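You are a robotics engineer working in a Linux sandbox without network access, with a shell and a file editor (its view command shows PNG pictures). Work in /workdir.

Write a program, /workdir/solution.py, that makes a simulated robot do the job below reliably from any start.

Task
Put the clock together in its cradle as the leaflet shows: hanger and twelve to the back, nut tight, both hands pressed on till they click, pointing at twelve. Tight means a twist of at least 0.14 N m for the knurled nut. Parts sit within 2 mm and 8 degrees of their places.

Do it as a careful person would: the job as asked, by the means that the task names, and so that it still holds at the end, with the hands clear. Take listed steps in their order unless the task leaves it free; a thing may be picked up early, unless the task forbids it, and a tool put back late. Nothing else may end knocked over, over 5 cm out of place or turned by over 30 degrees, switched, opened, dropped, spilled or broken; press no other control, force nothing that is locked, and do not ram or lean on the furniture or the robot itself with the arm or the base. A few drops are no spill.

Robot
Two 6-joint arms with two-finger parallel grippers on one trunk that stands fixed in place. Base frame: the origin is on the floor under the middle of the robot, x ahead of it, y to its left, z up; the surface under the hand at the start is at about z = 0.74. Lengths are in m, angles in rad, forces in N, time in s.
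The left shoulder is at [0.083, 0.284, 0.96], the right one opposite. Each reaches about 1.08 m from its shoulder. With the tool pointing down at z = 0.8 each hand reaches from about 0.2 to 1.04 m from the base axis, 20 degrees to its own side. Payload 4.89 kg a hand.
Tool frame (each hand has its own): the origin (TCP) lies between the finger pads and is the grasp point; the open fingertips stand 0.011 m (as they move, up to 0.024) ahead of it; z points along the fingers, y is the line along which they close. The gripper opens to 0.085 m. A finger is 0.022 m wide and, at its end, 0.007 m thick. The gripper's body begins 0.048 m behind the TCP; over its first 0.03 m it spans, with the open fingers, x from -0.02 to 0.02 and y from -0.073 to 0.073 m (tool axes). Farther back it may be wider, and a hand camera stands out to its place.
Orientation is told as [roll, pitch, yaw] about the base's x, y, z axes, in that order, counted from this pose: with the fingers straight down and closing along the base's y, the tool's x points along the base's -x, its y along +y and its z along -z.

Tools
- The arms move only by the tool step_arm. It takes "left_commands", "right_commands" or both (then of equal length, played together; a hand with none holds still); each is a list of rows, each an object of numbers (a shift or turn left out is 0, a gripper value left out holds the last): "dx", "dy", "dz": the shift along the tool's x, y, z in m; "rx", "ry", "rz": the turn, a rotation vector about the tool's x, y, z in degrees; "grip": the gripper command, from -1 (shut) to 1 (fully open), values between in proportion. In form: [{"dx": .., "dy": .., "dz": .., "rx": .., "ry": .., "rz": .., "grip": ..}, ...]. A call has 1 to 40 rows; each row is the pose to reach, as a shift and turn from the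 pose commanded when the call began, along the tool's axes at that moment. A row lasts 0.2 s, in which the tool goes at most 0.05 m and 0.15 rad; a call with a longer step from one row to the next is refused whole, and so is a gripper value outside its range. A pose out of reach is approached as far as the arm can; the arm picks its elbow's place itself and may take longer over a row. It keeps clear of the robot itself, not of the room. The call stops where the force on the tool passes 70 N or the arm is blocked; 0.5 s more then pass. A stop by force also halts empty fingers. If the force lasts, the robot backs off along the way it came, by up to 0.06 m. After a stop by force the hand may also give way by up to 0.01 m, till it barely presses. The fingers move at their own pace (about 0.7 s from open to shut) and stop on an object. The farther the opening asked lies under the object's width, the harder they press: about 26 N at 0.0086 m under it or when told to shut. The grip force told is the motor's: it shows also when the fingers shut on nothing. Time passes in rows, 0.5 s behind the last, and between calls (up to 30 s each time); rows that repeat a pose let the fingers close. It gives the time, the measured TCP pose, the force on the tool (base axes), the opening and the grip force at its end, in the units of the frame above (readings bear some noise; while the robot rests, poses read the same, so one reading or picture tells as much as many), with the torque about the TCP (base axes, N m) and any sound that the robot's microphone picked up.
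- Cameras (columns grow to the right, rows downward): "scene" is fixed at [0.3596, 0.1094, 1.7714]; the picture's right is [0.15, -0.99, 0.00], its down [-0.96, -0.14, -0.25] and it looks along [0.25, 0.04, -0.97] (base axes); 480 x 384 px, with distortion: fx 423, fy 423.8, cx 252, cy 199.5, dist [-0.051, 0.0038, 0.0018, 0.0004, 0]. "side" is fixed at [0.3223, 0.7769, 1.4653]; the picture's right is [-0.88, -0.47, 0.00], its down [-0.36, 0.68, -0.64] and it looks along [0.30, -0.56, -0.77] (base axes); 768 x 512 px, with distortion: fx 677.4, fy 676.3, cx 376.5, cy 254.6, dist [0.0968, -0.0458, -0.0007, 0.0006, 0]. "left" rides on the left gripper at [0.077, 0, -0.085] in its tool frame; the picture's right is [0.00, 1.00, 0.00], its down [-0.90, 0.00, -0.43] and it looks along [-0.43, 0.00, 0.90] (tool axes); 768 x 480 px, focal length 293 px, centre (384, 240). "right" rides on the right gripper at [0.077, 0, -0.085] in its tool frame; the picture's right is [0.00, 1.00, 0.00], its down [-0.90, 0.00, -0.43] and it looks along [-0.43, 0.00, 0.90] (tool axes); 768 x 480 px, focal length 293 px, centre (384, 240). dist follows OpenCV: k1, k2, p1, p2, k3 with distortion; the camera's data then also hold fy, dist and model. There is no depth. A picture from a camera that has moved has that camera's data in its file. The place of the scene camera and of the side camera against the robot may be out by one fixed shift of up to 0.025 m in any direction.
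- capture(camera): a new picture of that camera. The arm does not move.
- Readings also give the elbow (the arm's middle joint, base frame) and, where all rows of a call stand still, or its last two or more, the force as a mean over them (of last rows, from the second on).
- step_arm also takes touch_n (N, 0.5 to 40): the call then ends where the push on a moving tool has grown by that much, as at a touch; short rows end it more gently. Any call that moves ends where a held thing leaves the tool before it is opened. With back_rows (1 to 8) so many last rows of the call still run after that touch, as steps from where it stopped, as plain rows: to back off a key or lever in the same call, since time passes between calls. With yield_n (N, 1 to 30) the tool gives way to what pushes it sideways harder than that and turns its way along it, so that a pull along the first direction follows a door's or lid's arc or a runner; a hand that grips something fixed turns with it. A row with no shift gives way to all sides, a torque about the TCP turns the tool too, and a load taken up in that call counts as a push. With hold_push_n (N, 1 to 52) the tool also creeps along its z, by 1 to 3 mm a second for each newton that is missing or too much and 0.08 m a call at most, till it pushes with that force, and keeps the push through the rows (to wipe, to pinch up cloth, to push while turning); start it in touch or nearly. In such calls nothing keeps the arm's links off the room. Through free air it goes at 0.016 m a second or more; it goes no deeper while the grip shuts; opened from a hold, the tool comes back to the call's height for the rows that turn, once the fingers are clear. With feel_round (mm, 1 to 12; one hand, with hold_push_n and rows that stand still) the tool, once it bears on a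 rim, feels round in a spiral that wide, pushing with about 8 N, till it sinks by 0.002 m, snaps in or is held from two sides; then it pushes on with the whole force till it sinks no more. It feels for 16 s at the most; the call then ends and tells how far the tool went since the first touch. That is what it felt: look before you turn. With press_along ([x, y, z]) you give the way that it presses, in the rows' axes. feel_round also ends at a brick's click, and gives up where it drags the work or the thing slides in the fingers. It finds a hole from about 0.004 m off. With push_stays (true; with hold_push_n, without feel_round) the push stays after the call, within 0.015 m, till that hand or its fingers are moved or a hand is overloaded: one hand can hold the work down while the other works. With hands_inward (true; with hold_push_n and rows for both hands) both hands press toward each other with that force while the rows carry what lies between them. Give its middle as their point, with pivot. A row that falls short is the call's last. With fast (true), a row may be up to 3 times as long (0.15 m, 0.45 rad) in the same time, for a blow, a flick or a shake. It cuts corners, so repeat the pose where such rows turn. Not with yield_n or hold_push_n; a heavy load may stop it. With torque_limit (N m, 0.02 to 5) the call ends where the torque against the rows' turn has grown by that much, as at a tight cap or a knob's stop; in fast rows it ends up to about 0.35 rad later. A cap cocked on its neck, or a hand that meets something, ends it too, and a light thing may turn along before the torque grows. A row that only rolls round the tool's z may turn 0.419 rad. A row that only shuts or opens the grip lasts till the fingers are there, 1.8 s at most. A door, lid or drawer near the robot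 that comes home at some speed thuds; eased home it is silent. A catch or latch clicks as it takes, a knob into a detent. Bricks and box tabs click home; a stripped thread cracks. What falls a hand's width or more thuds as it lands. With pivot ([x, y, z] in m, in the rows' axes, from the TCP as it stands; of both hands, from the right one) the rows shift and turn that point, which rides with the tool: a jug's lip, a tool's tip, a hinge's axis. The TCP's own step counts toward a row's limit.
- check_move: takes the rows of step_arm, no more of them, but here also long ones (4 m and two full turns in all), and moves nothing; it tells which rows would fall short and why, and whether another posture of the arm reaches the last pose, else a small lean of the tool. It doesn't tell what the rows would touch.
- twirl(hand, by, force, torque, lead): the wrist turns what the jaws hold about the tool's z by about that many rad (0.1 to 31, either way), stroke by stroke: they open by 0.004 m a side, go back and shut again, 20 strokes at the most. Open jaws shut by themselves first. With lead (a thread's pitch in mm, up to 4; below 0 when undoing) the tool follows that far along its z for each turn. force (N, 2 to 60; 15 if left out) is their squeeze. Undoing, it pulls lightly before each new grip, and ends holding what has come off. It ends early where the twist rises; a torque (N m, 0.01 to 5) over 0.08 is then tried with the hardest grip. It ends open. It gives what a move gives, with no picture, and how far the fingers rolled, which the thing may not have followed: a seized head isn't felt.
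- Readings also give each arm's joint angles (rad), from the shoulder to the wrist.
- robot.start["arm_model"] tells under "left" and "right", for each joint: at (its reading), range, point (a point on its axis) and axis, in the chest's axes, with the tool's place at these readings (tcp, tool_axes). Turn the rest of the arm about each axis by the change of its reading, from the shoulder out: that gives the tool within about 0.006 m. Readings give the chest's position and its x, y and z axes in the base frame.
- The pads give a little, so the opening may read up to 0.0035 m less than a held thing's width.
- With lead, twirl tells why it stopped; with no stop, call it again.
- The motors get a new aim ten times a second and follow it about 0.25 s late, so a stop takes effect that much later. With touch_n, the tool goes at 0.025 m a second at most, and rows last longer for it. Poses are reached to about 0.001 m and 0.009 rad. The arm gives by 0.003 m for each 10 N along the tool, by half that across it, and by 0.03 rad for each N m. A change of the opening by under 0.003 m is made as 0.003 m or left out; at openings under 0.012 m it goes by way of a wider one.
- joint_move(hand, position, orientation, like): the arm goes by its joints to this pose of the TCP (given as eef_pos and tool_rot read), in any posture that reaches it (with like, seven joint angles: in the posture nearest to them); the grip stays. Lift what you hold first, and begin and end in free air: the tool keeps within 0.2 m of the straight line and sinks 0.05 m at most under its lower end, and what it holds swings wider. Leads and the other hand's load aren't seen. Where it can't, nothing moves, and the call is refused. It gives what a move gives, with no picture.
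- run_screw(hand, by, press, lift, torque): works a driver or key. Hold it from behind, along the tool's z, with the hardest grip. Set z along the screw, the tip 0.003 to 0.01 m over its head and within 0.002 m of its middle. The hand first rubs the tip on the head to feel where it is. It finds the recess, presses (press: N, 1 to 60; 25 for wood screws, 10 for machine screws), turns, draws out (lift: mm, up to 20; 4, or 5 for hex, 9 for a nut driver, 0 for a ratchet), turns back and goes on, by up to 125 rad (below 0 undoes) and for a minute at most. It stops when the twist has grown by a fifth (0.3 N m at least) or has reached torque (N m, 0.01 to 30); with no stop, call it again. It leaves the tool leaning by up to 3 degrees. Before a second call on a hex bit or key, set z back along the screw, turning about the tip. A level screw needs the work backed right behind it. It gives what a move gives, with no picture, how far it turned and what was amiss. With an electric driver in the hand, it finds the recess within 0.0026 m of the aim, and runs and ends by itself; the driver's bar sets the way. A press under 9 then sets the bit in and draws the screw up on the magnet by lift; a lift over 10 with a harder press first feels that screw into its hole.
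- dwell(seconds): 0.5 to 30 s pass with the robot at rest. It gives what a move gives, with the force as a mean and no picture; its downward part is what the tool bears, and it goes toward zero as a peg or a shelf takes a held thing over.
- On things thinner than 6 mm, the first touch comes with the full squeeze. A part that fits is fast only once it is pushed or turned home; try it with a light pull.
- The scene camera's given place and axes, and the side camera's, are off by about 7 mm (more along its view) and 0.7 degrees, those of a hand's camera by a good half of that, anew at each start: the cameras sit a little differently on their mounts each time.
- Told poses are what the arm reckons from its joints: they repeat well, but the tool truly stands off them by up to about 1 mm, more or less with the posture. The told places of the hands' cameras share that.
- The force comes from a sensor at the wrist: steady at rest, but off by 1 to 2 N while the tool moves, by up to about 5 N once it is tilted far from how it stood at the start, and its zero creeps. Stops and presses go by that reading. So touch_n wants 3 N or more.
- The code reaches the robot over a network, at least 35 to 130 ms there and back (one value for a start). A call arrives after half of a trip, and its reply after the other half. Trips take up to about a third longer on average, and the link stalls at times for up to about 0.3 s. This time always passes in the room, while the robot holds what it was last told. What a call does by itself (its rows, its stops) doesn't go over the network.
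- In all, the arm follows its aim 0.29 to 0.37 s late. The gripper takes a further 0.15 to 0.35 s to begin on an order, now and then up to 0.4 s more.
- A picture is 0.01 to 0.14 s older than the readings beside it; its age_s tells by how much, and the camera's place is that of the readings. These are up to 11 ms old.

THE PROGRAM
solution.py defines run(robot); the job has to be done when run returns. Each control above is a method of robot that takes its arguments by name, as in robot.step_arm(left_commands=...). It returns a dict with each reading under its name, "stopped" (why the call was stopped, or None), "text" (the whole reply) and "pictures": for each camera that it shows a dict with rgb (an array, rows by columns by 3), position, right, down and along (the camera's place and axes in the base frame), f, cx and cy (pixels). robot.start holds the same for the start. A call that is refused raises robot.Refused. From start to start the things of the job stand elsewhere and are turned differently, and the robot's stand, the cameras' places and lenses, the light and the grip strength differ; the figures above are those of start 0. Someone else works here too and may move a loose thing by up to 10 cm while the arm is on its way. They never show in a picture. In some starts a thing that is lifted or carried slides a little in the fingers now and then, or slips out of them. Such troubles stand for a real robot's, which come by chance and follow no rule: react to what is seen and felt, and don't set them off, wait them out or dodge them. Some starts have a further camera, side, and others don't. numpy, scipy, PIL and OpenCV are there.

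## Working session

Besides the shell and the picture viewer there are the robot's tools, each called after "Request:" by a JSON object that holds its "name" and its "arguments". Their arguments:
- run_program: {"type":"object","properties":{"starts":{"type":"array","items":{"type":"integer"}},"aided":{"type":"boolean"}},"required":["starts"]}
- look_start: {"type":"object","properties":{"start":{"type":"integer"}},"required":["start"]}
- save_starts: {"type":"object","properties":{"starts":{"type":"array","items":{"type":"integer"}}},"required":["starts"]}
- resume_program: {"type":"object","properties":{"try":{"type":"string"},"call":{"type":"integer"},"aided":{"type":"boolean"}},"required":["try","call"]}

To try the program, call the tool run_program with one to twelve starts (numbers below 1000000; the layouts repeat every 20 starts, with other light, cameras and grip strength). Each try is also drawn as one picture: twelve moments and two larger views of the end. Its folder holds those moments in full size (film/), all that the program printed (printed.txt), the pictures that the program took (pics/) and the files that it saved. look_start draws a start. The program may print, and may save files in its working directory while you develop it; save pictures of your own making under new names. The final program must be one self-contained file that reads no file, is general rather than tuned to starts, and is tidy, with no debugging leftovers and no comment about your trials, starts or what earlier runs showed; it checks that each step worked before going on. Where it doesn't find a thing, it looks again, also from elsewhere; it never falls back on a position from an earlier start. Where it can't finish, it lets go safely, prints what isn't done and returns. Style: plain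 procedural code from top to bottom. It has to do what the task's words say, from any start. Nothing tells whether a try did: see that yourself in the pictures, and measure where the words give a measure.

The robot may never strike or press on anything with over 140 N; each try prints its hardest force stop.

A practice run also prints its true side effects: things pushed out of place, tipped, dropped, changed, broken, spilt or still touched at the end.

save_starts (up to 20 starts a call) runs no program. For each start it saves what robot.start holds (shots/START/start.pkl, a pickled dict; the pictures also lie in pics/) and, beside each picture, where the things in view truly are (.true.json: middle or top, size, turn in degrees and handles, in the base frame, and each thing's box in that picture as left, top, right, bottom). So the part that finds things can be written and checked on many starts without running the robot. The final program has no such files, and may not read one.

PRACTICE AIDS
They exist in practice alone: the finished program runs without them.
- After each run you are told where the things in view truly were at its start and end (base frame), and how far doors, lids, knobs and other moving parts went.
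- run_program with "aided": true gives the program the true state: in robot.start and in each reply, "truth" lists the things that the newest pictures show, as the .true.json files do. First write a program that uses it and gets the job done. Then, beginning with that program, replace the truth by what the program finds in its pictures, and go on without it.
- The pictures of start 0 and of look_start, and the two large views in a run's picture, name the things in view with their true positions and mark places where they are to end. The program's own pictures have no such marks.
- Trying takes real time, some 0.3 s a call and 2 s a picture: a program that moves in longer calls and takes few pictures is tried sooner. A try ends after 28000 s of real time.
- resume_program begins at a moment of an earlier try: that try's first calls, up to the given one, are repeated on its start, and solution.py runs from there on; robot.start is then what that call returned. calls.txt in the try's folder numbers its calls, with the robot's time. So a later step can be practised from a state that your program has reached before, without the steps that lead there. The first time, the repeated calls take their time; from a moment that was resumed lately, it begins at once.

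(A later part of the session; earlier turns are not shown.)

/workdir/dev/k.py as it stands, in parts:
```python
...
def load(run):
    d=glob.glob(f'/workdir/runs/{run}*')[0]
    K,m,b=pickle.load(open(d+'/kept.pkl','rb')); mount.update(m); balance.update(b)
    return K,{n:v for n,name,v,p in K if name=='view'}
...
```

```bash
cd /workdir; cat src/50_find.py src/60_handle.py src/70_dial.py
```

```text
BASES = {'left': np.array([0.06, 0.42]), 'right': np.array([0.06, -0.42])}
PARKING = {'left': tool_pose([0.4, 0.66, 1.06]), 'right': tool_pose([0.4, -0.6, 1.06])}
TRAVEL_HEIGHT = 0.92
SURVEY_HEIGHT = 1.05
LEVELS = {'cradle': [0.804], 'dial': [0.821], 'nut': [0.751]}       # where the top faces usually are
CALIBRATION_VIEWS = [((0, 0, 0.12), 0, 0), ((0.03, 0.06, 0.13), 60, 0), ((0, 0, 0.045), 120, 0),
                     ((0, 0, 0.075), 80, 28), ((0, 0, 0.075), 80, -28), ((0, 0, 0.075), 0, -28),
                     ((0, 0, 0.075), 0, 28), ((0, 0, 0.045), 0, 0), ((0.03, -0.06, 0.13), -60, 0),
                     ((0, 0, 0.045), -110, 0)]       # the target in the tool's axes, yaw, pitch

world = {}                      # where each part was last seen


def go(robot, hand, *goals, step=0.04):
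    stop = move(robot, hand, *goals, step=step)
    if stop:
        raise Trouble(f'the {hand} arm stopped: {stop}')


def travel(robot, hand, goal, height=TRAVEL_HEIGHT):
    """Go up, across and down to a pose."""
    if np.linalg.norm(goal[:2] - aim[hand][:2]) < 0.03:
        return go(robot, hand, goal)
    go(robot, hand, *(raised(pose, max(0, height - pose[2])) for pose in (aim[hand], goal)), goal)


def park(robot, hand):
    if np.linalg.norm(aim[hand][:3] - PARKING[hand][:3]) > 0.03:
        travel(robot, hand, PARKING[hand], PARKING[hand][2])


def survey(robot, offset=0.0):
    """Views of the whole table from high up."""
    park(robot, 'left')
    views = []
    for x, y in ((0.46, -0.2), (0.46, -0.45), (0.62, -0.45), (0.62, -0.2), (0.62, 0.05), (0.56, 0.27), (0.46, 0.05)):
        travel(robot, 'right', tool_pose([x + offset, y - offset, SURVEY_HEIGHT], 8 * offset), SURVEY_HEIGHT)
        views.append(look(robot, 'right'))
    return views


def find_parts(robot):
    views = survey(robot)
    set_balance('right', views)
    for kind in SHAPES:
        for pose in sightings(views, kind, LEVELS.get(kind, [0.757])):
            if all(np.linalg.norm(pose[:2, 3] - other[:2, 3]) > (0.055 if name == 'movement' else 0.014)
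                   for name, other in world.items()):
                world[kind] = pose
                break
        log(kind, world.get(kind))


def calibrate_camera(robot, hand, kind):
    views = []
    for target, yaw, pitch in CALIBRATION_VIEWS:
        pose = tool_pose(world[kind][:3, 3], np.radians(yaw), np.radians(pitch))
        pose[:3] -= tool_axes(pose) @ target
        if views:
            move(robot, hand, pose)
        else:
            travel(robot, hand, pose)
        views.append(look(robot, hand))
    if hand not in balance:
        set_balance(hand, views)
    if kind == 'dial':
        return calibrate(hand, views, wall(circle(2.7), 0, None, 0.5, True),
                         placed(world[kind], np.array([0.08 * heading(np.pi / 6 * hour) for hour in range(1, 12, 2)])))
    return calibrate(hand, views, SHAPES[kind]['edges'], world[kind][None, :3, 3])


def views_from_above(robot, hand, place, yaw, height=0.11):
    views = []
    side = np.sign(aim[hand][5] - yaw) or 1
    for swing in (side, -side):
        travel(robot, hand, tool_pose(place + height * UP, yaw + swing))
        views.append(look(robot, hand))
    return views


def locate(robot, hand, kind, yaw=0.0):
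    """Look closely at a part from two sides and note its pose. Gives the views."""
    for _ in range(3):
        expected = world[kind][:3, 3]
        views = views_from_above(robot, hand, expected, yaw)
        pose = measure(views, kind, expected, 0.12)
        log('locate', kind, pose)
        if pose is not None:
            world[kind] = pose
            if np.linalg.norm(pose[:2, 3] - expected[:2]) < 0.025:
                return views
    raise Trouble(f'the {kind} was not found')


def tool_frame(hand):
    return frame(np.array(now[hand + '_eef_pos']), tool_axes(read_pose(hand)))


def pose_of(tool, near_yaw):
    roll, pitch, yaw = Rotation.from_matrix(tool[:3, :3] @ TOOL_DOWN).as_euler('xyz')
    return tool_pose(tool[:3, 3], near_yaw + wrap(yaw - near_yaw), pitch, roll)


def settle(robot, hand, goal, tolerance=0.00015):
    """Bring the tool very near a pose. The arm ignores small steps, so each try comes down anew."""
    for _ in range(6):
        go(robot, hand, raised(goal, 0.006), goal, step=0.01)
        miss = read_pose(hand) - goal
        log('settle', miss * 1000)
        if np.linalg.norm(miss[:2]) < tolerance:
            return


def lower(robot, hand, goal, touch=4.0, step=0.004):
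    """Go straight toward a pose till something is felt. Gives whether something was."""
    return play(robot, hand, path(aim[hand], goal, step) + [goal], touch_n=touch) is not None


def in_hand(robot, hand, kind, held):
    """Look at the held part. Gives its pose in the tool's frame and the share of its edges seen."""
    view, shape = look(robot, hand), SHAPES[kind]
    tool = frame(view['place'], view['axes'])
    edges = shape['edges'] + shape.get('hanger', [])
    if kind == 'rubber washer':
        middle = [np.abs(placed(held, points)[:, 1]) < 0.0055 for points, _, _ in edges]
        edges = [(points[keep], normals[keep], side) for (points, normals, side), keep in zip(edges, middle)]
    pose = snap([view], edges, shape.get('posts', []), tool @ held, 0.003)
    spin = 1e-5 if shape.get('round') else 0.1
    pose, support = fit([view], edges, shape.get('posts', []), pose, [0.002, 0.001, 0.0003, 0.01, 0.03, spin], tool[:3, :3])
    log('in hand', kind, (np.linalg.inv(tool) @ pose)[:3, 3] * 1000, 'was', held[:3, 3] * 1000, 'tilt', np.degrees(tilt_of(pose)), 'support', support)
    keep(kind + ' in hand', view, pose)
    return np.linalg.inv(tool) @ pose, support


GRIPS = {'movement': (0.008, -0.003), 'rubber washer': (0.026, 0.0035), 'brass washer': (0.021, 0.003),
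         'nut': (0.021, 0.0052), 'hour hand': (0.0144, 0.0045), 'minute hand': (0.0144, 0.0045)}    # width, depth


def pick(robot, hand, kind, yaw_for):
    """Take a part from above. Gives its pose in the tool's frame."""
    width, depth = GRIPS[kind]
    set_jaws(robot, hand, width + 0.014)
    views = locate(robot, hand, kind)
    part = world[kind]
    yaw = yaw_for(part)
    lean = Rotation.align_vectors([part[:3, 2]], [UP])[0].as_matrix()

    def above(gap):
        return pose_of(frame(world[kind][:3, 3] + (TIP + gap) * part[:3, 2], lean @ turn([0, 0, yaw]) @ TOOL_DOWN), yaw)

    go(robot, hand, above(0.07), above(0.04 if kind == 'movement' else 0.015))
    views.append(look(robot, hand))
    world[kind], support = refine(views, kind, part)
    log('refined', world[kind], support)
    if lower(robot, hand, above(-depth)):
        log('touched on the way down')
    view = look(robot, hand)
    log('grip miss', (read_pose(hand) - above(-depth)) * 1000)
    set_jaws(robot, hand, 0)
    held = np.linalg.inv(tool_frame(hand)) @ world[kind]
    go(robot, hand, raised(aim[hand], 0.02), step=0.01)
    return in_hand(robot, hand, kind, held)[0]


PINCH_RADIUS = 0.08             # of the TCP from the dial's middle
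LEVEL_POSTURE = [0.5, 0.2, 0.0, 1.9, 0.53, -1.57]       # tool level, wrist above it
DOWN_POSTURE = [0.13, 0.09, 0.0, 1.71, 1.8, 1.57, 0.13]
SWAP_PLACE = [0.58, -0.1, 1.16]                         # free air in which the wrist can turn over


def level_pose(middle, way, skew, side):
    """The level tool heading this way, with the rim of a dial at middle between its fingers."""
    return tool_pose(middle - PINCH_RADIUS * heading(way - skew), way - side * np.pi / 2, 0.0, side * np.pi / 2)


def backed(pose, by):
    return pose - np.r_[by * tool_axes(pose)[:, 2], 0.0, 0.0, 0.0]


def room_round(pose, obstacles):
    """The least gap between the level tool and these upright posts, each given as place and radius."""
    body = [((0, 0, -back), 0.045 if back < 0.16 else 0.06) for back in np.arange(0.06, 0.27, 0.02)]
    body.append((CAMERA_PLACE, 0.04))
    places = pose[:3] + np.array([point for point, _ in body]) @ tool_axes(pose).T
    radii = np.array([radius for _, radius in body])
    return min(np.min(np.linalg.norm(places[:, :2] - place[:2], axis=1) - radii) - radius for place, radius in obstacles)


def ease_of(pose):
    """How far the level tool is from where the right arm cramps or comes near the trunk."""
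    way = tool_axes(pose)[:, 2]
    wrist = pose[:3] - 0.242 * way
    out = wrist[:2] - BASES['right']
    bend = wrap(np.arctan2(way[1], way[0]) - np.arctan2(out[1], out[0]))
    return min(wrist[0] - 0.25, 0.86 - np.linalg.norm(out), 0.15 * (1.25 - abs(bend - 0.13)))


def dial_plans(start, end):
    """Ways to pinch the dial's rim so that it can be taken from start to end, the roomiest first."""
    spin = wrap(yaw_of(end) - yaw_of(start))
    cradle, rest = (end[:3, 3], 0.05), (start[:3, 3], 0.05)
    loose = [(world[kind][:3, 3], 0.0) for kind in ('brass washer', 'nut', 'hour hand', 'minute hand') if kind in world]
    plans = []
    for side in (1, -1):
        for way in np.radians(np.arange(-30, 91, 5)):
            for skew in np.radians(np.arange(-40, 41, 10)):
                take = level_pose(start[:3, 3], way, skew, side)
                leave = level_pose(end[:3, 3], way + spin, skew, side)
                poses = [backed(take, 0.045), *np.linspace(take, leave, 5), backed(leave, 0.045)]
                room = min(min(room_round(pose, [cradle]) for pose in poses), min(ease_of(pose) for pose in poses),
                           min(room_round(pose, [rest] + loose) for pose in poses[-2:]))
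                plans.append((min(room, 0.04) + 0.1 * room - 0.015 * abs(skew) + 0.002 * side, (way, skew, side), room))
    plans.sort(key=lambda plan: -plan[0])
    log('plan', np.degrees(plans[0][1][:2]), plans[0][1][2], plans[0][2])
    return [plan for _, plan, room in plans if room > 0]


def turn_wrist(robot, goal, posture):
    now.update(robot.joint_move(hand='right', position=goal[:3].tolist(), orientation=goal[3:].tolist(), like=posture))
    aim['right'] = goal.copy()
    aim['right'] = read_pose('right')


def watch_post(place):
    """The pose from which the left camera looks straight down on a place."""
    pose = tool_pose(place + 0.2 * UP, -0.5, 0.4445)
    pose[:3] -= tool_axes(pose) @ (CAMERA_PLACE + mount['left'][:3])
    return pose


def watch_dial(robot, held):
    """Look at the held dial with the left camera. Gives its pose in the right tool's frame."""
    view = look(robot, 'left')
    tool = tool_frame('right')
    pose = snap([view], SHAPES['dial']['edges'], [], tool @ held, 0.006, 0.002)
    pose, support = fit([view], SHAPES['dial']['edges'], [], pose, [0.003] * 3 + [0.05] * 3)
    log('dial seen', pose, 'expected', tool @ held, support)
    keep('dial', view, pose)
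    return np.linalg.inv(tool) @ pose
```

```bash
cd /workdir; cat dev/m2.py dev/full.py dev/r.py dev/harness.py dev/build.sh dev/k.py
```

```text
PIN_TOP = 0.030
SEATS = {'rubber washer': 0.002, 'dial': 0.008, 'brass washer': 0.0096, 'nut': 0.0166, 'hour hand': 0.023, 'minute hand': 0.030}

def put(held, target, yaw):
    return pose_of(target @ np.linalg.inv(held), yaw)

def on_shaft(level):
    return frame(world['movement'][:3, 3] + level * UP, turn([0, 0, yaw_of(world['cradle'])]))

def upright(held, place, yaw):
    """Tool pose that puts a held part's top middle at place."""
    pose = tool_pose(place, yaw)
    pose[:3] -= tool_axes(pose) @ held[:3, 3]
    return pose

def seat_movement(robot):
    def yaw_for(part):
        away = part[:2, 3] - world['cradle'][:2, 3]
        a = np.arctan2(away[1], away[0])
        return min((wrap(a), wrap(a + np.pi)), key=abs)
    held = pick(robot, 'right', 'movement', yaw_for)
    seat = frame(world['cradle'][:3, 3] + 0.0145 * UP, turn([0, 0, yaw_of(world['cradle'])]))
    goal = put(held, seat, 0.6)
    travel(robot, 'right', raised(goal, 0.03))
    held, s = in_hand(robot, 'right', 'movement', held)
    goal = put(held, seat, 0.6)
    go(robot, 'right', raised(goal, 0.012))
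    lower(robot, 'right', raised(goal, -0.004))
    log('lowered', (read_pose('right') - goal) * 1000)
    set_jaws(robot, 'right', 0.03)
    go(robot, 'right', raised(aim['right'], 0.05))
    world['movement'] = seat
    locate(robot, 'right', 'movement')
    checkpoint('movement')

def washer(robot, kind):
    held = pick(robot, 'right', kind, lambda part: 0.0)
    h = SHAPES[kind]['height']
    travel(robot, 'right', upright(held, on_shaft(PIN_TOP + h + 0.012)[:3, 3], 0.0))
    held, s = in_hand(robot, 'right', kind, held)
    goal = upright(held, on_shaft(SEATS[kind])[:3, 3], 0.0)
    lower(robot, 'right', raised(goal, -0.002))
    log('lowered', (read_pose('right') - goal) * 1000)
    in_hand(robot, 'right', kind, held)
    set_jaws(robot, 'right', GRIPS[kind][0] + 0.01)
    go(robot, 'right', raised(aim['right'], 0.05))
    look(robot, 'right')
    checkpoint(kind)

def dial(robot):
    park(robot, 'right')
    log(calibrate_camera(robot, 'left', 'dial'))
    shaft = world['movement']
    views = locate(robot, 'left', 'movement')
    go(robot, 'left', watch_post(on_shaft(0.008)[:3, 3]))
    views.append(look(robot, 'left'))
    world['movement'], support = refine(views, 'movement', world['movement'])
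    log('left movement', world['movement'], support)
    end = on_shaft(0.008)
    world['movement'] = shaft
    checkpoint('watch', end=end)
    dial2(robot, end)

def dial2(robot, end):
    middle = frame([0, 0, -0.0025])
    way, skew, side = dial_plans(world['dial'] @ middle, end @ middle)[0]
    take = level_pose(world['dial'][:3, 3] - 0.0025 * UP, way, skew, side)
    go(robot, 'right', tool_pose(SWAP_PLACE))
    swap = np.r_[SWAP_PLACE, level_pose(np.zeros(3), 0.6, 0, side)[3:]]
    turn_wrist(robot, swap, LEVEL_POSTURE + [-side * 1.57])
    log(now['right_joint angles'])
    set_jaws(robot, 'right', 0.024)
    go(robot, 'right', raised(backed(take, 0.045), 0.17), backed(take, 0.045))
    log(now['right_joint angles'])
    lower(robot, 'right', take, step=0.005)
    log('miss', (read_pose('right') - take) * 1000)
    set_jaws(robot, 'right', 0)
    held = np.linalg.inv(tool_frame('right')) @ world['dial']
    go(robot, 'right', raised(aim['right'], 0.045), step=0.01)
    checkpoint('lifted', end=end, held=held)
    yaw = aim['right'][5]
    for gap in (0.04, 0.033, 0.033, 0.018, 0.018):
        go(robot, 'right', raised(put(held, end, yaw), gap), step=0.02)
        held = watch_dial(robot, held)
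    goal = put(held, end, yaw)
    lower(robot, 'right', raised(goal, -0.002), touch=3)
    log('lowered', (read_pose('right') - goal) * 1000)
    watch_dial(robot, held)
    set_jaws(robot, 'right', 0.02)
    watch_dial(robot, held)
    go(robot, 'right', backed(aim['right'], 0.045), step=0.015)
    park(robot, 'left')
    go(robot, 'right', raised(aim['right'], 0.17), swap)
    turn_wrist(robot, tool_pose(SWAP_PLACE), DOWN_POSTURE)
    checkpoint('dial')

def hand_over(robot, kind):
    held = pick(robot, 'right', kind, yaw_of)
    yaw = yaw_of(world['dial'])
    travel(robot, 'right', upright(held, on_shaft(PIN_TOP + 0.006 + 0.022)[:3, 3], yaw))
    base=aim['right'].copy(); views=[]
    for swing in (1.0,-1.0,0):
        base[5]=yaw+swing; go(robot,'right',base); views.append(look(robot,'right'))
    edges=[(p+0.0166*UP,n,s) for p,n,s in SHAPES['nut']['edges'][:2]] if kind=='hour hand' else [(p+0.023*UP,n,s) for p,n,s in wall(circle(7.1), -0.2, None, 0.5, True)]
    p,s=fit(views,edges,SHAFT[2:],on_shaft(0),[.002,.002,.002,1e-5,1e-5,1e-5]); log('shaft',p,s,world['movement'])
    q,s=fit(views,[],SHAFT[2:],p,[.002,.002,1e-5,1e-5,1e-5,1e-5]); log('pin only',q,s)
    for v in views: keep('shaft',v,p)
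    world['movement'][:3,3]=p[:3,3]
    held, s = in_hand(robot, 'right', kind, held)
    checkpoint(kind+' over',held=held)
    return held
def main(robot):
    global VERBOSE
    now.update(robot.start)
    for hand in ('left', 'right'):
        aim[hand], mount[hand] = read_pose(hand), np.zeros(6)
    find_parts(robot)
    log(calibrate_camera(robot, 'right', 'rubber washer'))
    locate(robot, 'right', 'dial')
    locate(robot, 'right', 'cradle')
    checkpoint('ready')
    seat_movement(robot)
    washer(robot, 'rubber washer')
    dial(robot)
    washer(robot, 'brass washer')
def main(robot):
    global VERBOSE
    held=restore('/workdir/runs/017_start1/cp_minute_over.pkl')['held']; kind='minute hand'
    yaw = yaw_of(world['dial'])
    goal = upright(held, on_shaft(0.031)[:3, 3], yaw)
    for opt in (dict(),dict(yield_n=1),dict(feel_round=2)):
      for dx,dy in ((1.3,0),(0,-1.3),(-2,1)):
        g=goal+np.r_[dx/1000,dy/1000,0,0,0,0]
        go(robot,'right',raised(g,0.012),raised(g,0.008),step=0.01)
        lower(robot,'right',raised(g,-0.002)); a=(read_pose('right')-goal)[:3]*1000
        try: play(robot,'right',[aim['right']]*10,hold_push_n=7,**opt)
        except robot.Refused: break
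        log('try',opt,a,(read_pose('right')-goal)*1000,now['right_wrist_force'],now['stopped'])
        if 'feel_round' in opt: print([l for l in now['text'].split('\n') if not l.startswith(('left','right','chest'))])
        aim['right']=read_pose('right')
        go(robot,'right',raised(aim['right'],0.014))
    in_hand(robot, 'right', kind, held)


# ---- development harness
import pickle, time as _time, os
np.set_printoptions(precision=2, suppress=True, linewidth=220)
KEPT = []; ROBOT = []
def _fmt(a):
    if isinstance(a, np.ndarray) and a.shape == (4, 4):
        return '%s yaw %.1f tilt %.1f' % (a[:3, 3] * 1000, np.degrees(yaw_of(a)), np.degrees(tilt_of(a)))
    if isinstance(a, (float, np.floating)): return '%.3f' % a
    return str(a)
def log(*a): print('[%d]' % Proxy.n, *map(_fmt, a))
def keep(name, view, pose=None):
    KEPT.append((Proxy.n, name, {k: v for k, v in view.items() if k in ('hand', 'rgb', 'f', 'centre', 'opening', 'place', 'axes')}, pose))
class Proxy:
    n = 0
    def __init__(s, r): s.r = r; s.start = r.start; s.Refused = r.Refused; s.f = open('trace.txt', 'w')
    def __getattr__(s, name):
        def call(**k):
            try: o = getattr(s.r, name)(**k)
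            except s.r.Refused as e:
                log('REFUSED', name, str(e)[:200]); raise
            Proxy.n += 1
            if name not in ('capture', 'check_move'):
                h = k.get('hand') or ('left' if 'left_commands' in k else 'right')
                line = '%d %s %s t%.1f p%s r%s F%s M%s w%.1f g%.0f %s' % (Proxy.n, name, h[0], o['time'], np.array(o[h + '_eef_pos']) * 1000, np.degrees(o[h + '_tool_rot']), np.array(o[h + '_wrist_force']), np.array(o[h + '_moment']), o[h + '_width'] * 1000, o[h + '_grip_force'], {a: b for a, b in k.items() if 'commands' not in a and a != 'hand'} or '')
                extra = [l for l in o['text'].split('\n') if not l.startswith(('left', 'right', 'time', 'chest'))]
                s.f.write(line + ' | ' + ' '.join(extra) + '\n'); s.f.flush()
                if (o['stopped'] and 'as much as was asked' not in o['text']) or 'heard' in o['text'] or name == 'twirl' or VERBOSE: print('   ', line, '|', ' '.join(extra)[:400])
            return o
        return call
VERBOSE = False
STATE = ('aim', 'mount', 'balance', 'world', 'now')
def checkpoint(name, **more):
    d = {k: {a: b for a, b in globals()[k].items() if a not in ('pictures', 'truth')} for k in STATE}
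    pickle.dump((Proxy.n, d, more), open('cp_%s.pkl' % name.replace(' ', '_'), 'wb')); log('checkpoint', name)
def restore(path):
    Proxy.n, d, more = pickle.load(open(path, 'rb'))
    for k in STATE: globals()[k].update(d[k])
    now.update(ROBOT[0].start)
    for h in aim: aim[h] = read_pose(h)
    return more
def run(robot):
    ROBOT.append(robot)
    try: main(Proxy(robot))
    finally: pickle.dump((KEPT, mount, balance), open('kept.pkl', 'wb'))
_look = look
def look(robot, hand):
    v = _look(robot, hand); keep('view', v); return v
#!/bin/bash
# build.sh main.py : dev build
cd /workdir; (cat src/[1-8]*.py; cat $1; cat dev/harness.py) > solution.py; python3 -m py_compile solution.py && echo built
import glob,pickle,os,sys
for f in sorted(glob.glob('/workdir/src/[1-8]*.py')): exec(compile(open(f).read(),f,'exec'))
np.set_printoptions(precision=2,suppress=True,linewidth=200)
def log(*a): pass
def keep(*a): pass
def load(run):
    d=glob.glob(f'/workdir/runs/{run}*')[0]
    K,m,b=pickle.load(open(d+'/kept.pkl','rb')); mount.update(m); balance.update(b)
    return K,{n:v for n,name,v,p in K if name=='view'}
def grid(ims,cols,name='a'):
    ims=list(ims); H=max(i.shape[0] for i in ims); W=max(i.shape[1] for i in ims)
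    ims=[cv2.copyMakeBorder(i,0,H-i.shape[0],0,W-i.shape[1],0) for i in ims]
    while len(ims)%cols: ims.append(np.zeros_like(ims[0]))
    cv2.imwrite(f'/workdir/v/{name}.png',np.vstack([np.hstack(ims[i:i+cols]) for i in range(0,len(ims),cols)]))
def draw(view,edges,posts,pose,half=40,z=6,at=None,label='',gain=1):
    c=np.round(project(view,(pose[:3,3] if at is None else at)[None])[0]).astype(int)
    im=cv2.getRectSubPix(view['rgb'],(2*half+1,2*half+1),tuple(map(float,c)))[:,:,::-1]
    im=cv2.resize(im,None,fx=z,fy=z,interpolation=cv2.INTER_CUBIC if z>=1 else cv2.INTER_AREA)
    if gain!=1: im=(255*(im/255.)**(1/gain)).astype('u1')
    if edges or posts:
      for q in drawn_edges(view,edges,posts,pose)[1]:
        u=((q-c+half+.5)*z-.5).round().astype(int)
        if 0<=u[0]<im.shape[1] and 0<=u[1]<im.shape[0]: im[u[1],u[0]]=(0,0,255); im[max(u[1]-1,0),u[0]]=(0,0,255)
    cv2.putText(im,str(label),(3,14),0,.5,(0,255,0)); return im
def tip(view): return view['place']+view['axes'][:,2]*0.022
if __name__=='__main__':
    # k.py run mode n...   mode: f full (half size), F full, t tip crop, p posed
    K,V=load(sys.argv[1]); mode=sys.argv[2]; ns=list(map(int,sys.argv[3:])); ims=[]
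    for n in ns:
        if mode in 'fF':
            im=V[n]['rgb'][:,:,::-1].copy(); im=cv2.resize(im,None,fx=.6,fy=.6,interpolation=cv2.INTER_AREA) if mode=='f' else im; cv2.putText(im,str(n),(3,14),0,.5,(0,255,0)); ims.append(im)
        if mode=='t': ims.append(draw(V[n],[],[],np.eye(4),60,3,tip(V[n])+0.008*V[n]['axes'][:,2],n,1.3))
        if mode=='p':
            for m,name,v,p in K:
                if m==n and p is not None:
                    kind=name.replace(' in hand',''); sh=SHAPES.get(kind,{'edges':[],'posts':SHAFT}); half={'dial':160,'movement':90}.get(kind,45)
                    ims.append(draw(v,sh['edges']+sh.get('hanger',[]),sh.get('posts',[]),p,half,max(1,200//half),label=n,gain=1.3))
    grid(ims,min(len(ims),{'f':3,'F':2}.get(mode,4)))
```

View /workdir/start0/pics/000_side.png

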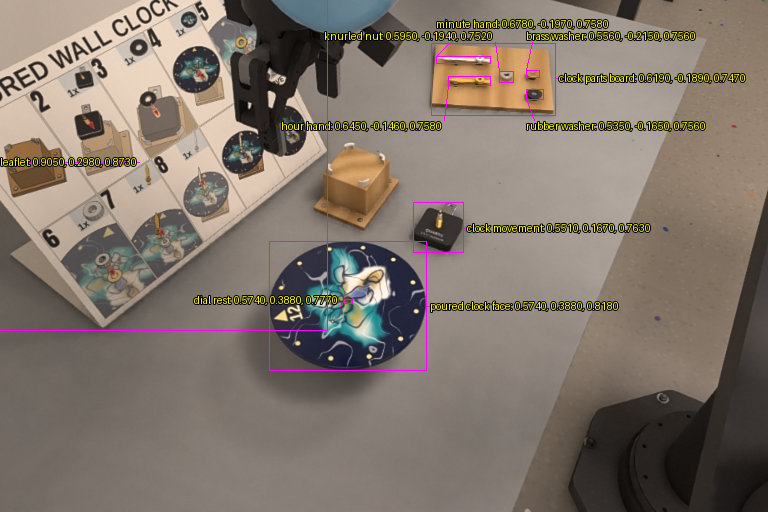

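```bash
cd /workdir; ls runs; cat runs/010_start1/trace.txt | cut -c1-230 | tail -80; cat shots/9/pics/*scene*.true.json | head -80
```

```text
002_start0
003_start0
004_start0
005_start6
006_start0
006_start9
007_start1
007_start10
007_start11
007_start14
007_start16
007_start18
007_start19
007_start2
007_start4
007_start7
008_start1
009_start1
010_start1
011_start1
012_start1
013_start1
014_start1
015_start1
016_start1
017_start1
018_start1
1 step_arm l t4.1 p[ 399.7  659.7 1060. ] r[0. 0. 0.] F[-0.1 -0.3  0.5] M[ 0.05 -0.04  0.  ] w85.3 g0  | left joints allow a turn about the tool's z of: [2.094, -4.014]
2 step_arm r t6.0 p[ 459.6 -199.9 1050.1] r[ 0.   -0.11  0.  ] F[ 0.4  0.  -0.2] M[ 0.    0.06 -0.01] w85.3 g0  | right joints allow a turn about the tool's z of: [2.793, -3.142]
4 step_arm r t9.0 p[ 460.2 -449.9 1049.9] r[ 0.   -0.11  0.11] F[0.3 0.8 0.1] M[-0.12  0.05 -0.01] w85.3 g0  | right joints allow a turn about the tool's z of: [3.316, -2.618]
6 step_arm r t11.3 p[ 620.2 -450.2 1049.1] r[ 0.   -0.11  0.11] F[0.  0.3 0.2] M[-0.05  0.01 -0.01] w85.3 g0  | right joints allow a turn about the tool's z of: [3.316, -2.618]
8 step_arm r t14.4 p[ 620.9 -200.3 1049.9] r[ 0.   -0.11  0.  ] F[ 0.1 -0.2 -0.1] M[ 0.02  0.01 -0.01] w85.3 g0  | right joints allow a turn about the tool's z of: [2.793, -3.142]
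10 step_arm r t17.4 p[ 620.9   49.7 1049.9] r[0.  0.4 0. ] F[0.1 0.1 0.4] M[-0.01  0.01  0.  ] w85.3 g0  | right joints allow a turn about the tool's z of: [2.443, -3.491]
12 step_arm r t20.2 p[ 561.2  270.1 1050.1] r[-0.11  0.17  0.  ] F[ 0.1 -0.3  0.4] M[0.03 0.02 0.  ] w85.3 g0  | right joints allow a turn about the tool's z of: [2.269, -3.84]
14 step_arm r t23.2 p[ 460.    50.6 1049.9] r[-0.11  0.17  0.  ] F[0.1 0.1 0.1] M[-0.02  0.02  0.01] w85.3 g0  | right joints allow a turn about the tool's z of: [2.269, -3.665]
16 step_arm r t32.8 p[486.5 -83.8 876.6] r[ 0.   -0.23  0.  ] F[ 0.3 -0.1  0.4] M[0.   0.04 0.  ] w85.3 g0  | right joints allow a turn about the tool's z of: [2.618, -3.491]
18 step_arm r t35.6 p[553.7 -87.6 886.8] r[ 0.23 -0.06 59.82] F[-0.1  0.3 -0.4] M[-0.05 -0.01  0.  ] w85.3 g0  | right joints allow a turn about the tool's z of: [3.665, -2.269]
20 step_arm r t38.4 p[486.7 -83.7 802.4] r[  0.    -0.11 120.09] F[0.3 0.2 0.4] M[-0.03  0.05  0.01] w85.3 g0  | right joints allow a turn about the tool's z of: [4.712, -1.396]
22 step_arm r t41.3 p[493.7 -48.6 823.9] r[ 0.11 28.07 79.93] F[ 0.7 -0.9 -0.5] M[ 0.06  0.11 -0.11] w85.3 g0  | right joints allow a turn about the tool's z of: [3.665, -2.269]
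24 step_arm r t43.9 p[ 480.5 -118.5  822.6] r[ -0.4  -28.13  80.1 ] F[ 0.4 -0.4  2. ] M[-0.06  0.06  0.08] w85.3 g0  | right joints allow a turn about the tool's z of: [4.189, -1.745]
26 step_arm r t47.2 p[451.3 -83.8 823.4] r[  0.23 -28.07  -0.11] F[-1.4 -0.5  0.3] M[ 0.07 -0.15  0.02] w85.3 g0  | right joints allow a turn about the tool's z of: [2.443, -3.491]
28 step_arm r t50.0 p[522.  -83.5 823.2] r[-0.11 27.9  -0.11] F[ 2.2 -0.3  0.3] M[ 0.01  0.24 -0.02] w85.3 g0  | right joints allow a turn about the tool's z of: [2.618, -3.316]
30 step_arm r t52.0 p[487.  -84.4 801.5] r[-0.06  0.29 -0.11] F[ 0.8 -0.1  0.2] M[0.03 0.13 0.  ] w85.3 g0  | right joints allow a turn about the tool's z of: [2.618, -3.491]
32 step_arm r t54.8 p[553.8 -79.3 887.2] r[  0.11   0.   -59.99] F[0.3 0.1 0. ] M[-0.02  0.05 -0.01] w85.3 g0  | right joints allow a turn about the tool's z of: [1.571, -4.363]
34 step_arm r t57.3 p[487.3 -84.  802.1] r[   0.      0.   -110.01] F[0.3 0.1 0.4] M[-0.01  0.04  0.  ] w85.3 g0  | right joints allow a turn about the tool's z of: [0.698, -5.411]
36 step_arm r t61.5 p[527.5 260.9 930.4] r[ -0.17  -0.11 -57.47] F[0.6 0.3 0. ] M[-0.05  0.08 -0.01] w85.3 g0  | right joints allow a turn about the tool's z of: [1.222, -4.712]
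38 step_arm r t65.7 p[527.6 260.8 931.1] r[ 0.    0.11 57.3 ] F[0.3 0.4 0.4] M[-0.07  0.03  0.  ] w85.3 g0  | right joints allow a turn about the tool's z of: [3.142, -2.793]
40 step_arm r t68.5 p[629.3 121.7 913.9] r[ 0.    0.11 57.18] F[0.2 0.7 0.2] M[-0.11  0.03  0.  ] w85.3 g0  | right joints allow a turn about the tool's z of: [3.316, -2.618]
42 step_arm r t72.6 p[629.3 121.8 914.1] r[ -0.11   0.11 -57.12] F[0.5 0.2 0.7] M[-0.05  0.07  0.  ] w85.3 g0  | right joints allow a turn about the tool's z of: [1.396, -4.538]
44 step_arm r t74.9 p[629.4 121.8 914.1] r[ -0.11   0.11 -57.01] F[0.6 0.4 0.7] M[-0.06  0.09  0.  ] w21.6 g0  | right joints allow a turn about the tool's z of: [1.396, -4.538]
45 step_arm r t77.2 p[600.2   6.4 866.7] r[ -0.11   0.11 -57.01] F[0.7 0.2 0.4] M[-0.03  0.1   0.  ] w21.6 g0  | right joints allow a turn about the tool's z of: [1.571, -4.538]
47 step_arm r t81.3 p[599.8   5.9 866.8] r[ 0.    0.   57.07] F[ 0.6 -0.1  0.7] M[ 0.01  0.08 -0.01] w21.6 g0  | right joints allow a turn about the tool's z of: [3.491, -2.443]
49 step_arm r t83.5 p[607.8   5.6 819.8] r[-0.29 -0.11 76.49] F[0.6 0.5 0.2] M[-0.07  0.09  0.01] w21.6 g0  | right joints allow a turn about the tool's z of: [3.84, -2.094]
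51 step_arm r t86.5 p[608.2   5.8 782.6] r[-0.29 -0.11 76.49] F[0.4 0.1 0.5] M[-0.02  0.06  0.  ] w21.6 g0 {'touch_n': 4.0} | right joints allow a turn about the tool's z of: [3.84, -2.094]
53 step_arm r t87.9 p[608.2   5.8 782.6] r[-0.29 -0.11 76.49] F[0.5 0.3 0.5] M[-0.04  0.06  0.  ] w7.5 g20  | right joints allow a turn about the tool's z of: [3.84, -2.094]
54 step_arm r t89.6 p[608.2   5.8 802.6] r[-0.29 -0.11 76.49] F[ 0.2  0.  -1. ] M[ 0.    0.03 -0.02] w7.5 g19  | right joints allow a turn about the tool's z of: [3.84, -2.094]
56 step_arm r t94.3 p[636.1 119.5 875.2] r[ -0.11   0.52 -36.55] F[0.4 0.6 0.2] M[-0.09  0.05  0.  ] w7.5 g20  | right joints allow a turn about the tool's z of: [1.745, -4.189]
57 step_arm r t95.4 p[636.1 119.4 875.2] r[ -0.11   0.52 -36.55] F[0.4 0.5 0.4] M[-0.08  0.05  0.  ] w7.5 g19  | right joints allow a turn about the tool's z of: [1.745, -4.189]
59 step_arm r t96.8 p[635.5 120.  856.5] r[ -0.63  -0.11 -37.18] F[0.7 0.3 0.2] M[-0.04  0.11  0.  ] w7.5 g20  | right joints allow a turn about the tool's z of: [1.745, -4.189]
60 step_arm r t98.4 p[636.  119.7 844.7] r[ -0.52  -0.11 -37.18] F[0.6 0.3 0.8] M[0.   0.04 0.  ] w7.5 g20 {'touch_n': 4.0} | right joints allow a turn about the tool's z of: [1.745, -4.189] stopped in row 5 (right hand): the forc
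61 step_arm r t99.9 p[636.  119.7 844.7] r[ -0.52  -0.11 -37.18] F[0.5 0.2 0.9] M[-0.03  0.07  0.  ] w30.4 g0  | right joints allow a turn about the tool's z of: [1.745, -4.189]
62 step_arm r t101.4 p[636.2 119.8 894.4] r[ -0.52  -0.11 -37.18] F[0.2 0.1 0.3] M[-0.01  0.04 -0.01] w30.4 g0  | right joints allow a turn about the tool's z of: [1.745, -4.189]
63 step_arm r t103.1 p[635.  120.2 927.9] r[  0.     0.11 -57.12] F[ 0.5  0.  -0.1] M[ 0.    0.07 -0.01] w30.4 g0  | right joints allow a turn about the tool's z of: [1.396, -4.538]
65 step_arm r t107.2 p[635.1 120.2 928. ] r[ 0.    0.   57.12] F[0.4 0.5 0.1] M[-0.07  0.06 -0.01] w30.4 g0  | right joints allow a turn about the tool's z of: [3.316, -2.618]
67 step_arm r t108.9 p[635.1 120.2 928.1] r[ 0.    0.   57.12] F[0.2 0.6 0.1] M[-0.08  0.04  0.  ] w40.3 g0  | right joints allow a turn about the tool's z of: [3.316, -2.618]
68 step_arm r t112.0 p[487.  -83.9 867.4] r[ 0.    0.   57.12] F[0.3 0.  0.1] M[-0.01  0.05  0.  ] w40.3 g0  | right joints allow a turn about the tool's z of: [3.491, -2.443]
70 step_arm r t116.1 p[486.9 -83.8 867.5] r[  0.     0.   -57.12] F[ 0.4 -0.1  0.4] M[0.02 0.06 0.  ] w40.3 g0  | right joints allow a turn about the tool's z of: [1.571, -4.363]
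72 step_arm r t119.6 p[492.8 -85.3 795.8] r[-0.11  0.    0.  ] F[0.6 0.4 0.2] M[-0.05  0.09  0.  ] w40.3 g0  | right joints allow a turn about the tool's z of: [2.618, -3.316]
74 step_arm r t121.6 p[492.  -84.8 777.4] r[-0.11  0.    0.  ] F[0.6 0.2 0.6] M[-0.04  0.09  0.01] w40.3 g0 {'touch_n': 4.0} | right joints allow a turn about the tool's z of: [2.618, -3.316]
76 step_arm r t123.1 p[492.  -84.8 777.4] r[-0.11  0.    0.  ] F[0.7 0.5 0.7] M[-0.09  0.11  0.01] w22.4 g20  | right joints allow a turn about the tool's z of: [2.618, -3.316]
77 step_arm r t124.8 p[492.  -84.7 797.1] r[-0.11  0.    0.  ] F[0.5 0.  0. ] M[-0.01  0.07 -0.01] w22.4 g20  | right joints allow a turn about the tool's z of: [2.618, -3.316]
79 step_arm r t128.4 p[634.7 119.8 882.5] r[-0.11  0.    0.  ] F[ 0.1 -0.4  0.7] M[0.06 0.01 0.01] w22.1 g20  | right joints allow a turn about the tool's z of: [2.443, -3.491]
81 step_arm r t131.7 p[634.  120.2 841.6] r[-0.11  0.    0.  ] F[ 0.8 -0.1  1.3] M[0.03 0.1  0.  ] w26.0 g20 {'touch_n': 4.0} | right joints allow a turn about the tool's z of: [2.443, -3.491] stopped in row 12 (right hand): the f
83 step_arm r t133.0 p[634.  120.2 841.5] r[-0.11  0.    0.  ] F[ 0.7 -0.1  0.4] M[0.02 0.11 0.01] w35.6 g0  | right joints allow a turn about the tool's z of: [2.443, -3.491]
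84 step_arm r t134.5 p[633.7 119.9 891.4] r[-0.11  0.    0.  ] F[0.2 0.7 0.1] M[-0.11  0.04 -0.01] w35.6 g0  | right joints allow a turn about the tool's z of: [2.443, -3.491]
86 step_arm r t139.3 p[ 449.2 -448.3 1059.3] r[ 0.11 -0.11  0.  ] F[ 0.   0.4 -0.1] M[-0.06  0.02 -0.01] w35.6 g0  | right joints allow a turn about the tool's z of: [3.491, -2.618]
87 step_arm r t141.4 p[ 400.1 -600.2 1058.8] r[0. 0. 0.] F[0.4 1.1 0.7] M[-0.16  0.07  0.  ] w35.6 g0  | right joints allow a turn about the tool's z of: [3.84, -2.094]
88 step_arm l t145.1 p[529.5 257.1 941.3] r[0. 0. 0.] F[0.1 0.6 0.2] M[-0.09  0.01  0.  ] w85.3 g0  | left joints allow a turn about the tool's z of: [2.967, -2.967]
90 step_arm l t147.8 p[596.8 253.6 951.3] r[ 0.    0.11 59.93] F[ 0.   0.1 -0.2] M[-0.02 -0.01  0.  ] w85.3 g0  | left joints allow a turn about the tool's z of: [4.014, -1.92]
92 step_arm l t150.6 p[530.1 257.6 866.3] r[  0.11   0.11 119.81] F[0.4 0.  0.2] M[0.   0.03 0.01] w85.3 g0  | left joints allow a turn about the tool's z of: [5.061, -0.873]
94 step_arm l t153.6 p[536.3 291.7 887.5] r[-0.11 27.79 80.1 ] F[-0.3 -1.9 -1. ] M[ 0.2  -0.04  0.02] w85.3 g0  | left joints allow a turn about the tool's z of: [4.014, -1.92]
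96 step_arm l t156.1 p[523.6 223.1 886.9] r[ -0.11 -27.79  80.33] F[0.6 1.6 0.4] M[-0.24  0.06  0.  ] w85.3 g0  | left joints allow a turn about the tool's z of: [4.712, -1.222]
98 step_arm l t159.5 p[494.8 257.1 887.5] r[  0.  -28.3   0. ] F[-2.1  1.3  0.4] M[-0.16 -0.28 -0.04] w85.3 g0  | left joints allow a turn about the tool's z of: [3.142, -2.967]
100 step_arm l t162.1 p[564.7 257.6 887.3] r[ 0.29 28.19 -0.11] F[ 1.8 -1.5 -0.2] M[ 0.2   0.26 -0.12] w85.3 g0  | left joints allow a turn about the tool's z of: [2.967, -2.967]
102 step_arm l t164.0 p[529.9 256.9 866.2] r[-0.29  0.   -0.17] F[ 0.7 -0.4  0.2] M[0.07 0.08 0.  ] w85.3 g0  | left joints allow a turn about the tool's z of: [2.967, -2.967]
104 step_arm l t166.8 p[596.9 261.3 950.9] r[ -0.11   0.11 -59.87] F[ 0.  -0.4  0.1] M[ 0.04 -0.01 -0.01] w85.3 g0  | left joints allow a turn about the tool's z of: [1.92, -4.014]
106 step_arm l t169.3 p[530.3 256.8 865.8] r[  -0.17    0.11 -109.89] F[0.3 0.3 0.3] M[-0.04  0.04  0.01] w85.3 g0  | left joints allow a turn about the tool's z of: [1.047, -4.887]
{"time_s": 0.0, "things": [{"name": "clock movement", "centre": [0.598, -0.171, 0.763], "size": [0.056, 0.078, 0.046], "yaw": -150.0, "tilt": 0, "foot_top_z": [0.74, 0.786], "box": [224, 222, 256, 251]}, {"name": "rubber washer", "centre": [0.517, -0.369, 0.756], "size": [0.026, 0.026, 0.002], "yaw": -72.0, "tilt": 0, "foot_top_z": [0.755, 0.757], "box": [152, 208, 163, 218]}, {"name": "poured clock face", "centre": [0.555, 0.225, 0.818], "size": [0.18, 0.18, 0.006], "yaw": -36.0, "tilt": 0, "foot_top_z": [0.815, 0.821], "box": [364, 180, 439, 243]}, {"name": "brass washer", "centre": [0.534, -0.421, 0.756], "size": [0.021, 0.021, 0.002], "yaw": -72.0, "tilt": 0, "foot_top_z": [0.755, 0.757], "box": [133, 217, 141, 226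]}, {"name": "knurled nut", "centre": [0.638, -0.484, 0.748], "size": [0.021, 0.021, 0.007], "yaw": 105.0, "tilt": 29, "foot_top_z": [0.74, 0.757], "box": [111, 261, 119, 269]}, {"name": "hour hand", "centre": [0.628, -0.359, 0.758], "size": [0.014, 0.071, 0.006], "yaw": -72.0, "tilt": 0, "foot_top_z": [0.755, 0.761], "box": [157, 243, 169, 270]}, {"name": "minute hand", "centre": [0.657, -0.412, 0.758], "size": [0.014, 0.093, 0.006], "yaw": -72.0, "tilt": 0, "foot_top_z": [0.755, 0.761], "box": [134, 253, 149, 288]}, {"name": "clock parts board", "centre": [0.598, -0.4, 0.747], "size": [0.17, 0.2, 0.015], "yaw": -72.0, "tilt": 0, "foot_top_z": [0.74, 0.755], "box": [103, 198, 193, 298]}, {"name": "dial rest", "centre": [0.555, 0.225, 0.777], "size": [0.07, 0.07, 0.075], "yaw": -64.0, "tilt": 0, "foot_top_z": [0.74, 0.815]}, {"name": "leaflet", "centre": [0.87, 0.066, 0.873], "size": [0.42, 0.193, 0.265], "yaw": -80.0, "tilt": 0, "foot_top_z": [0.74, 1.005], "box": [251, 281, 493, 408]}]}
```

```bash
cd /workdir; cat dev/cradles.json; cat > dev/t12.py <<'E'
import json,glob,numpy as np
C=json.load(open('dev/cradles.json'))
for s in range(20):
    T={}
    for f in glob.glob(f'shots/{s}/pics/*.true.json'):
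        for t in json.load(open(f))['things']: T[t['name']]=t
    c=np.array(C[str(s)] if isinstance(C,dict) else C[s])[:2]
    if c.max()>5: c=c/1000
    def f(n):
        t=T.get(n)
        return '   --   ' if t is None else '%4.0f,%4.0f/%4.0f'%(t['centre'][0]*1e3,t['centre'][1]*1e3,t['yaw'])+('t%d'%t['tilt'] if t['tilt'] else '')
    m=np.array(T['clock movement']['centre'][:2]) if 'clock movement' in T else c*np.nan
    d=np.array(T['poured clock face']['centre'][:2])
    print(s,'cr',(c*1e3).round(),'mov',f('clock movement'),'dial',f('poured clock face'),'board',f('clock parts board'),'nut',f('knurled nut'),'leaf',f('leaflet'),'| m-c %.0f m-d %.0f d-c %.0f'%(1e3*np.linalg.norm(m-c),1e3*np.linalg.norm(m-d),1e3*np.linalg.norm(d-c)), 'reach m %.0f c %.0f'%(1e3*np.linalg.norm(m-[.06,-.42]),1e3*np.linalg.norm(c-[.06,-.42])))
E
python3 dev/t12.py
```

```text
{"0": [0.684, 0.175], "1": [0.633, 0.119], "2": [0.636, 0.173], "3": [0.736, 0.066], "4": [0.683, -0.031], "5": [0.735, 0.02], "6": [0.583, 0.017], "7": [0.685, 0.015], "8": [0.679, 0.167], "9": [0.641, -0.032], "10": [0.687, -0.03], "11": [0.741, 0.171], "12": [0.687, 0.119], "13": [0.735, -0.03], "14": [0.783, 0.073], "15": [0.687, 0.114], "16": [0.688, 0.07], "17": [0.736, 0.067], "18": [0.635, 0.168], "19": [0.685, 0.167]}0 cr [684. 175.] mov  551, 167/-178 dial  574, 388/ -44 board  619,-189/ -67 nut  595,-194/-148 leaf  905, 298/-100 | m-c 133 m-d 222 d-c 240 reach m 765 c 862
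1 cr [633. 119.] mov  603,  15/  23 dial  530, 257/ -86 board  555,-146/ -95 nut  425,-277/-167 leaf  847, 188/-103 | m-c 108 m-d 253 d-c 172 reach m 696 c 787
2 cr [636. 173.] mov  531, 123/ -18 dial  645, 463/ -63 board  624,-110/-120 nut  590,-277/-137 leaf    --    | m-c 116 m-d 359 d-c 290 reach m 719 c 827
3 cr [736.  66.] mov  697, -79/ 176 dial  694, 279/ -91 board  767,-264/ -90 nut  637,-281/-119 leaf    --    | m-c 150 m-d 358 d-c 217 reach m 723 c 833
4 cr [683. -31.] mov  761,  35/  16 dial  618, 271/ -77 board  654,-236/ -69 nut  655,-451/-143 leaf  963, -35/ -83 | m-c 102 m-d 276 d-c 309 reach m 836 c 734
5 cr [735.  20.] mov  643,-145/ -83 dial  683, 277/ -35 board  780,-318/-111 nut  627,-447/   2 leaf    --    | m-c 189 m-d 424 d-c 262 reach m 645 c 806
6 cr [583.  17.] mov  442,-104/-172 dial  487, 212/ -77 board  729,-339/ -87 nut  707,-367/  94 leaf  802,  56/ -84 | m-c 186 m-d 319 d-c 217 reach m 496 c 682
7 cr [685.  15.] mov  607,  99/  30 dial  577, 266/ -28 board  574,-298/ -92 nut  714,-336/ -38 leaf    --    | m-c 115 m-d 170 d-c 273 reach m 754 c 761
8 cr [679. 167.] mov  581,  56/  30 dial  657, 432/ -60 board  629,-167/ -83 nut  751,-363/ 112 leaf  950, 189/ -74 | m-c 148 m-d 384 d-c 266 reach m 706 c 853
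9 cr [641. -32.] mov  598,-171/-150 dial  555, 225/ -36 board  598,-400/ -72 nut  638,-484/ 105t29 leaf  870,  66/ -80 | m-c 145 m-d 398 d-c 271 reach m 593 c 699
10 cr [687. -30.] mov  722,-145/ 135 dial  641, 192/ -59 board  571,-374/ -90 nut  711,-550/  -9 leaf    --    | m-c 120 m-d 347 d-c 227 reach m 717 c 738
11 cr [741. 171.] mov  801,  66/   6 dial  662, 362/ -89 board    --    nut  628,-280/ 147 leaf    --    | m-c 121 m-d 327 d-c 207 reach m 886 c 902
12 cr [687. 119.] mov  575, 113/  31 dial  604, 343/ -89 board  578,-175/ -82 nut  611,-322/ 140 leaf  918,  37/ -93 | m-c 112 m-d 232 d-c 239 reach m 741 c 827
13 cr [735. -30.] mov  831,-236/  60 dial  756, 149/ -75 board  619,-270/ -86 nut  621,-443/-113 leaf    --    | m-c 227 m-d 392 d-c 180 reach m 793 c 780
14 cr [783.  73.] mov  853,  -9/ -58 dial  732, 290/ -92 board  706,-227/ -96 nut  711,-388/  -8 leaf    --    | m-c 108 m-d 323 d-c 223 reach m 893 c 875
15 cr [687. 114.] mov  743,  30/ -95 dial  606, 312/ -41 board  613,-154/-101 nut  622,-355/  87 leaf  922,   4/ -91 | m-c 101 m-d 314 d-c 214 reach m 818 c 824
16 cr [688.  70.] mov  742, 191/ -98 dial  604, 272/ -75 board  744,-167/-114 nut  524,-410/ 149 leaf  921, 183/ -93 | m-c 133 m-d 160 d-c 219 reach m 916 c 797
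17 cr [736.  67.] mov  626, 181/ -91 dial  715, 297/ -52 board  691,-209/ -71 nut  711,-382/  91 leaf 1011, 139/ -87 | m-c 158 m-d 146 d-c 231 reach m 826 c 833
18 cr [635. 168.] mov  521,  13/ 139 dial  527, 448/ -98 board  657,-201/ -99 nut  409,-175/  81 leaf  817, 215/-110 | m-c 192 m-d 435 d-c 300 reach m 632 c 822
19 cr [685. 167.] mov  710,  79/ -64 dial  638, 340/ -39 board  629,-103/ -73 nut  576,-283/-136 leaf    --    | m-c 91 m-d 271 d-c 179 reach m 819 c 857
```

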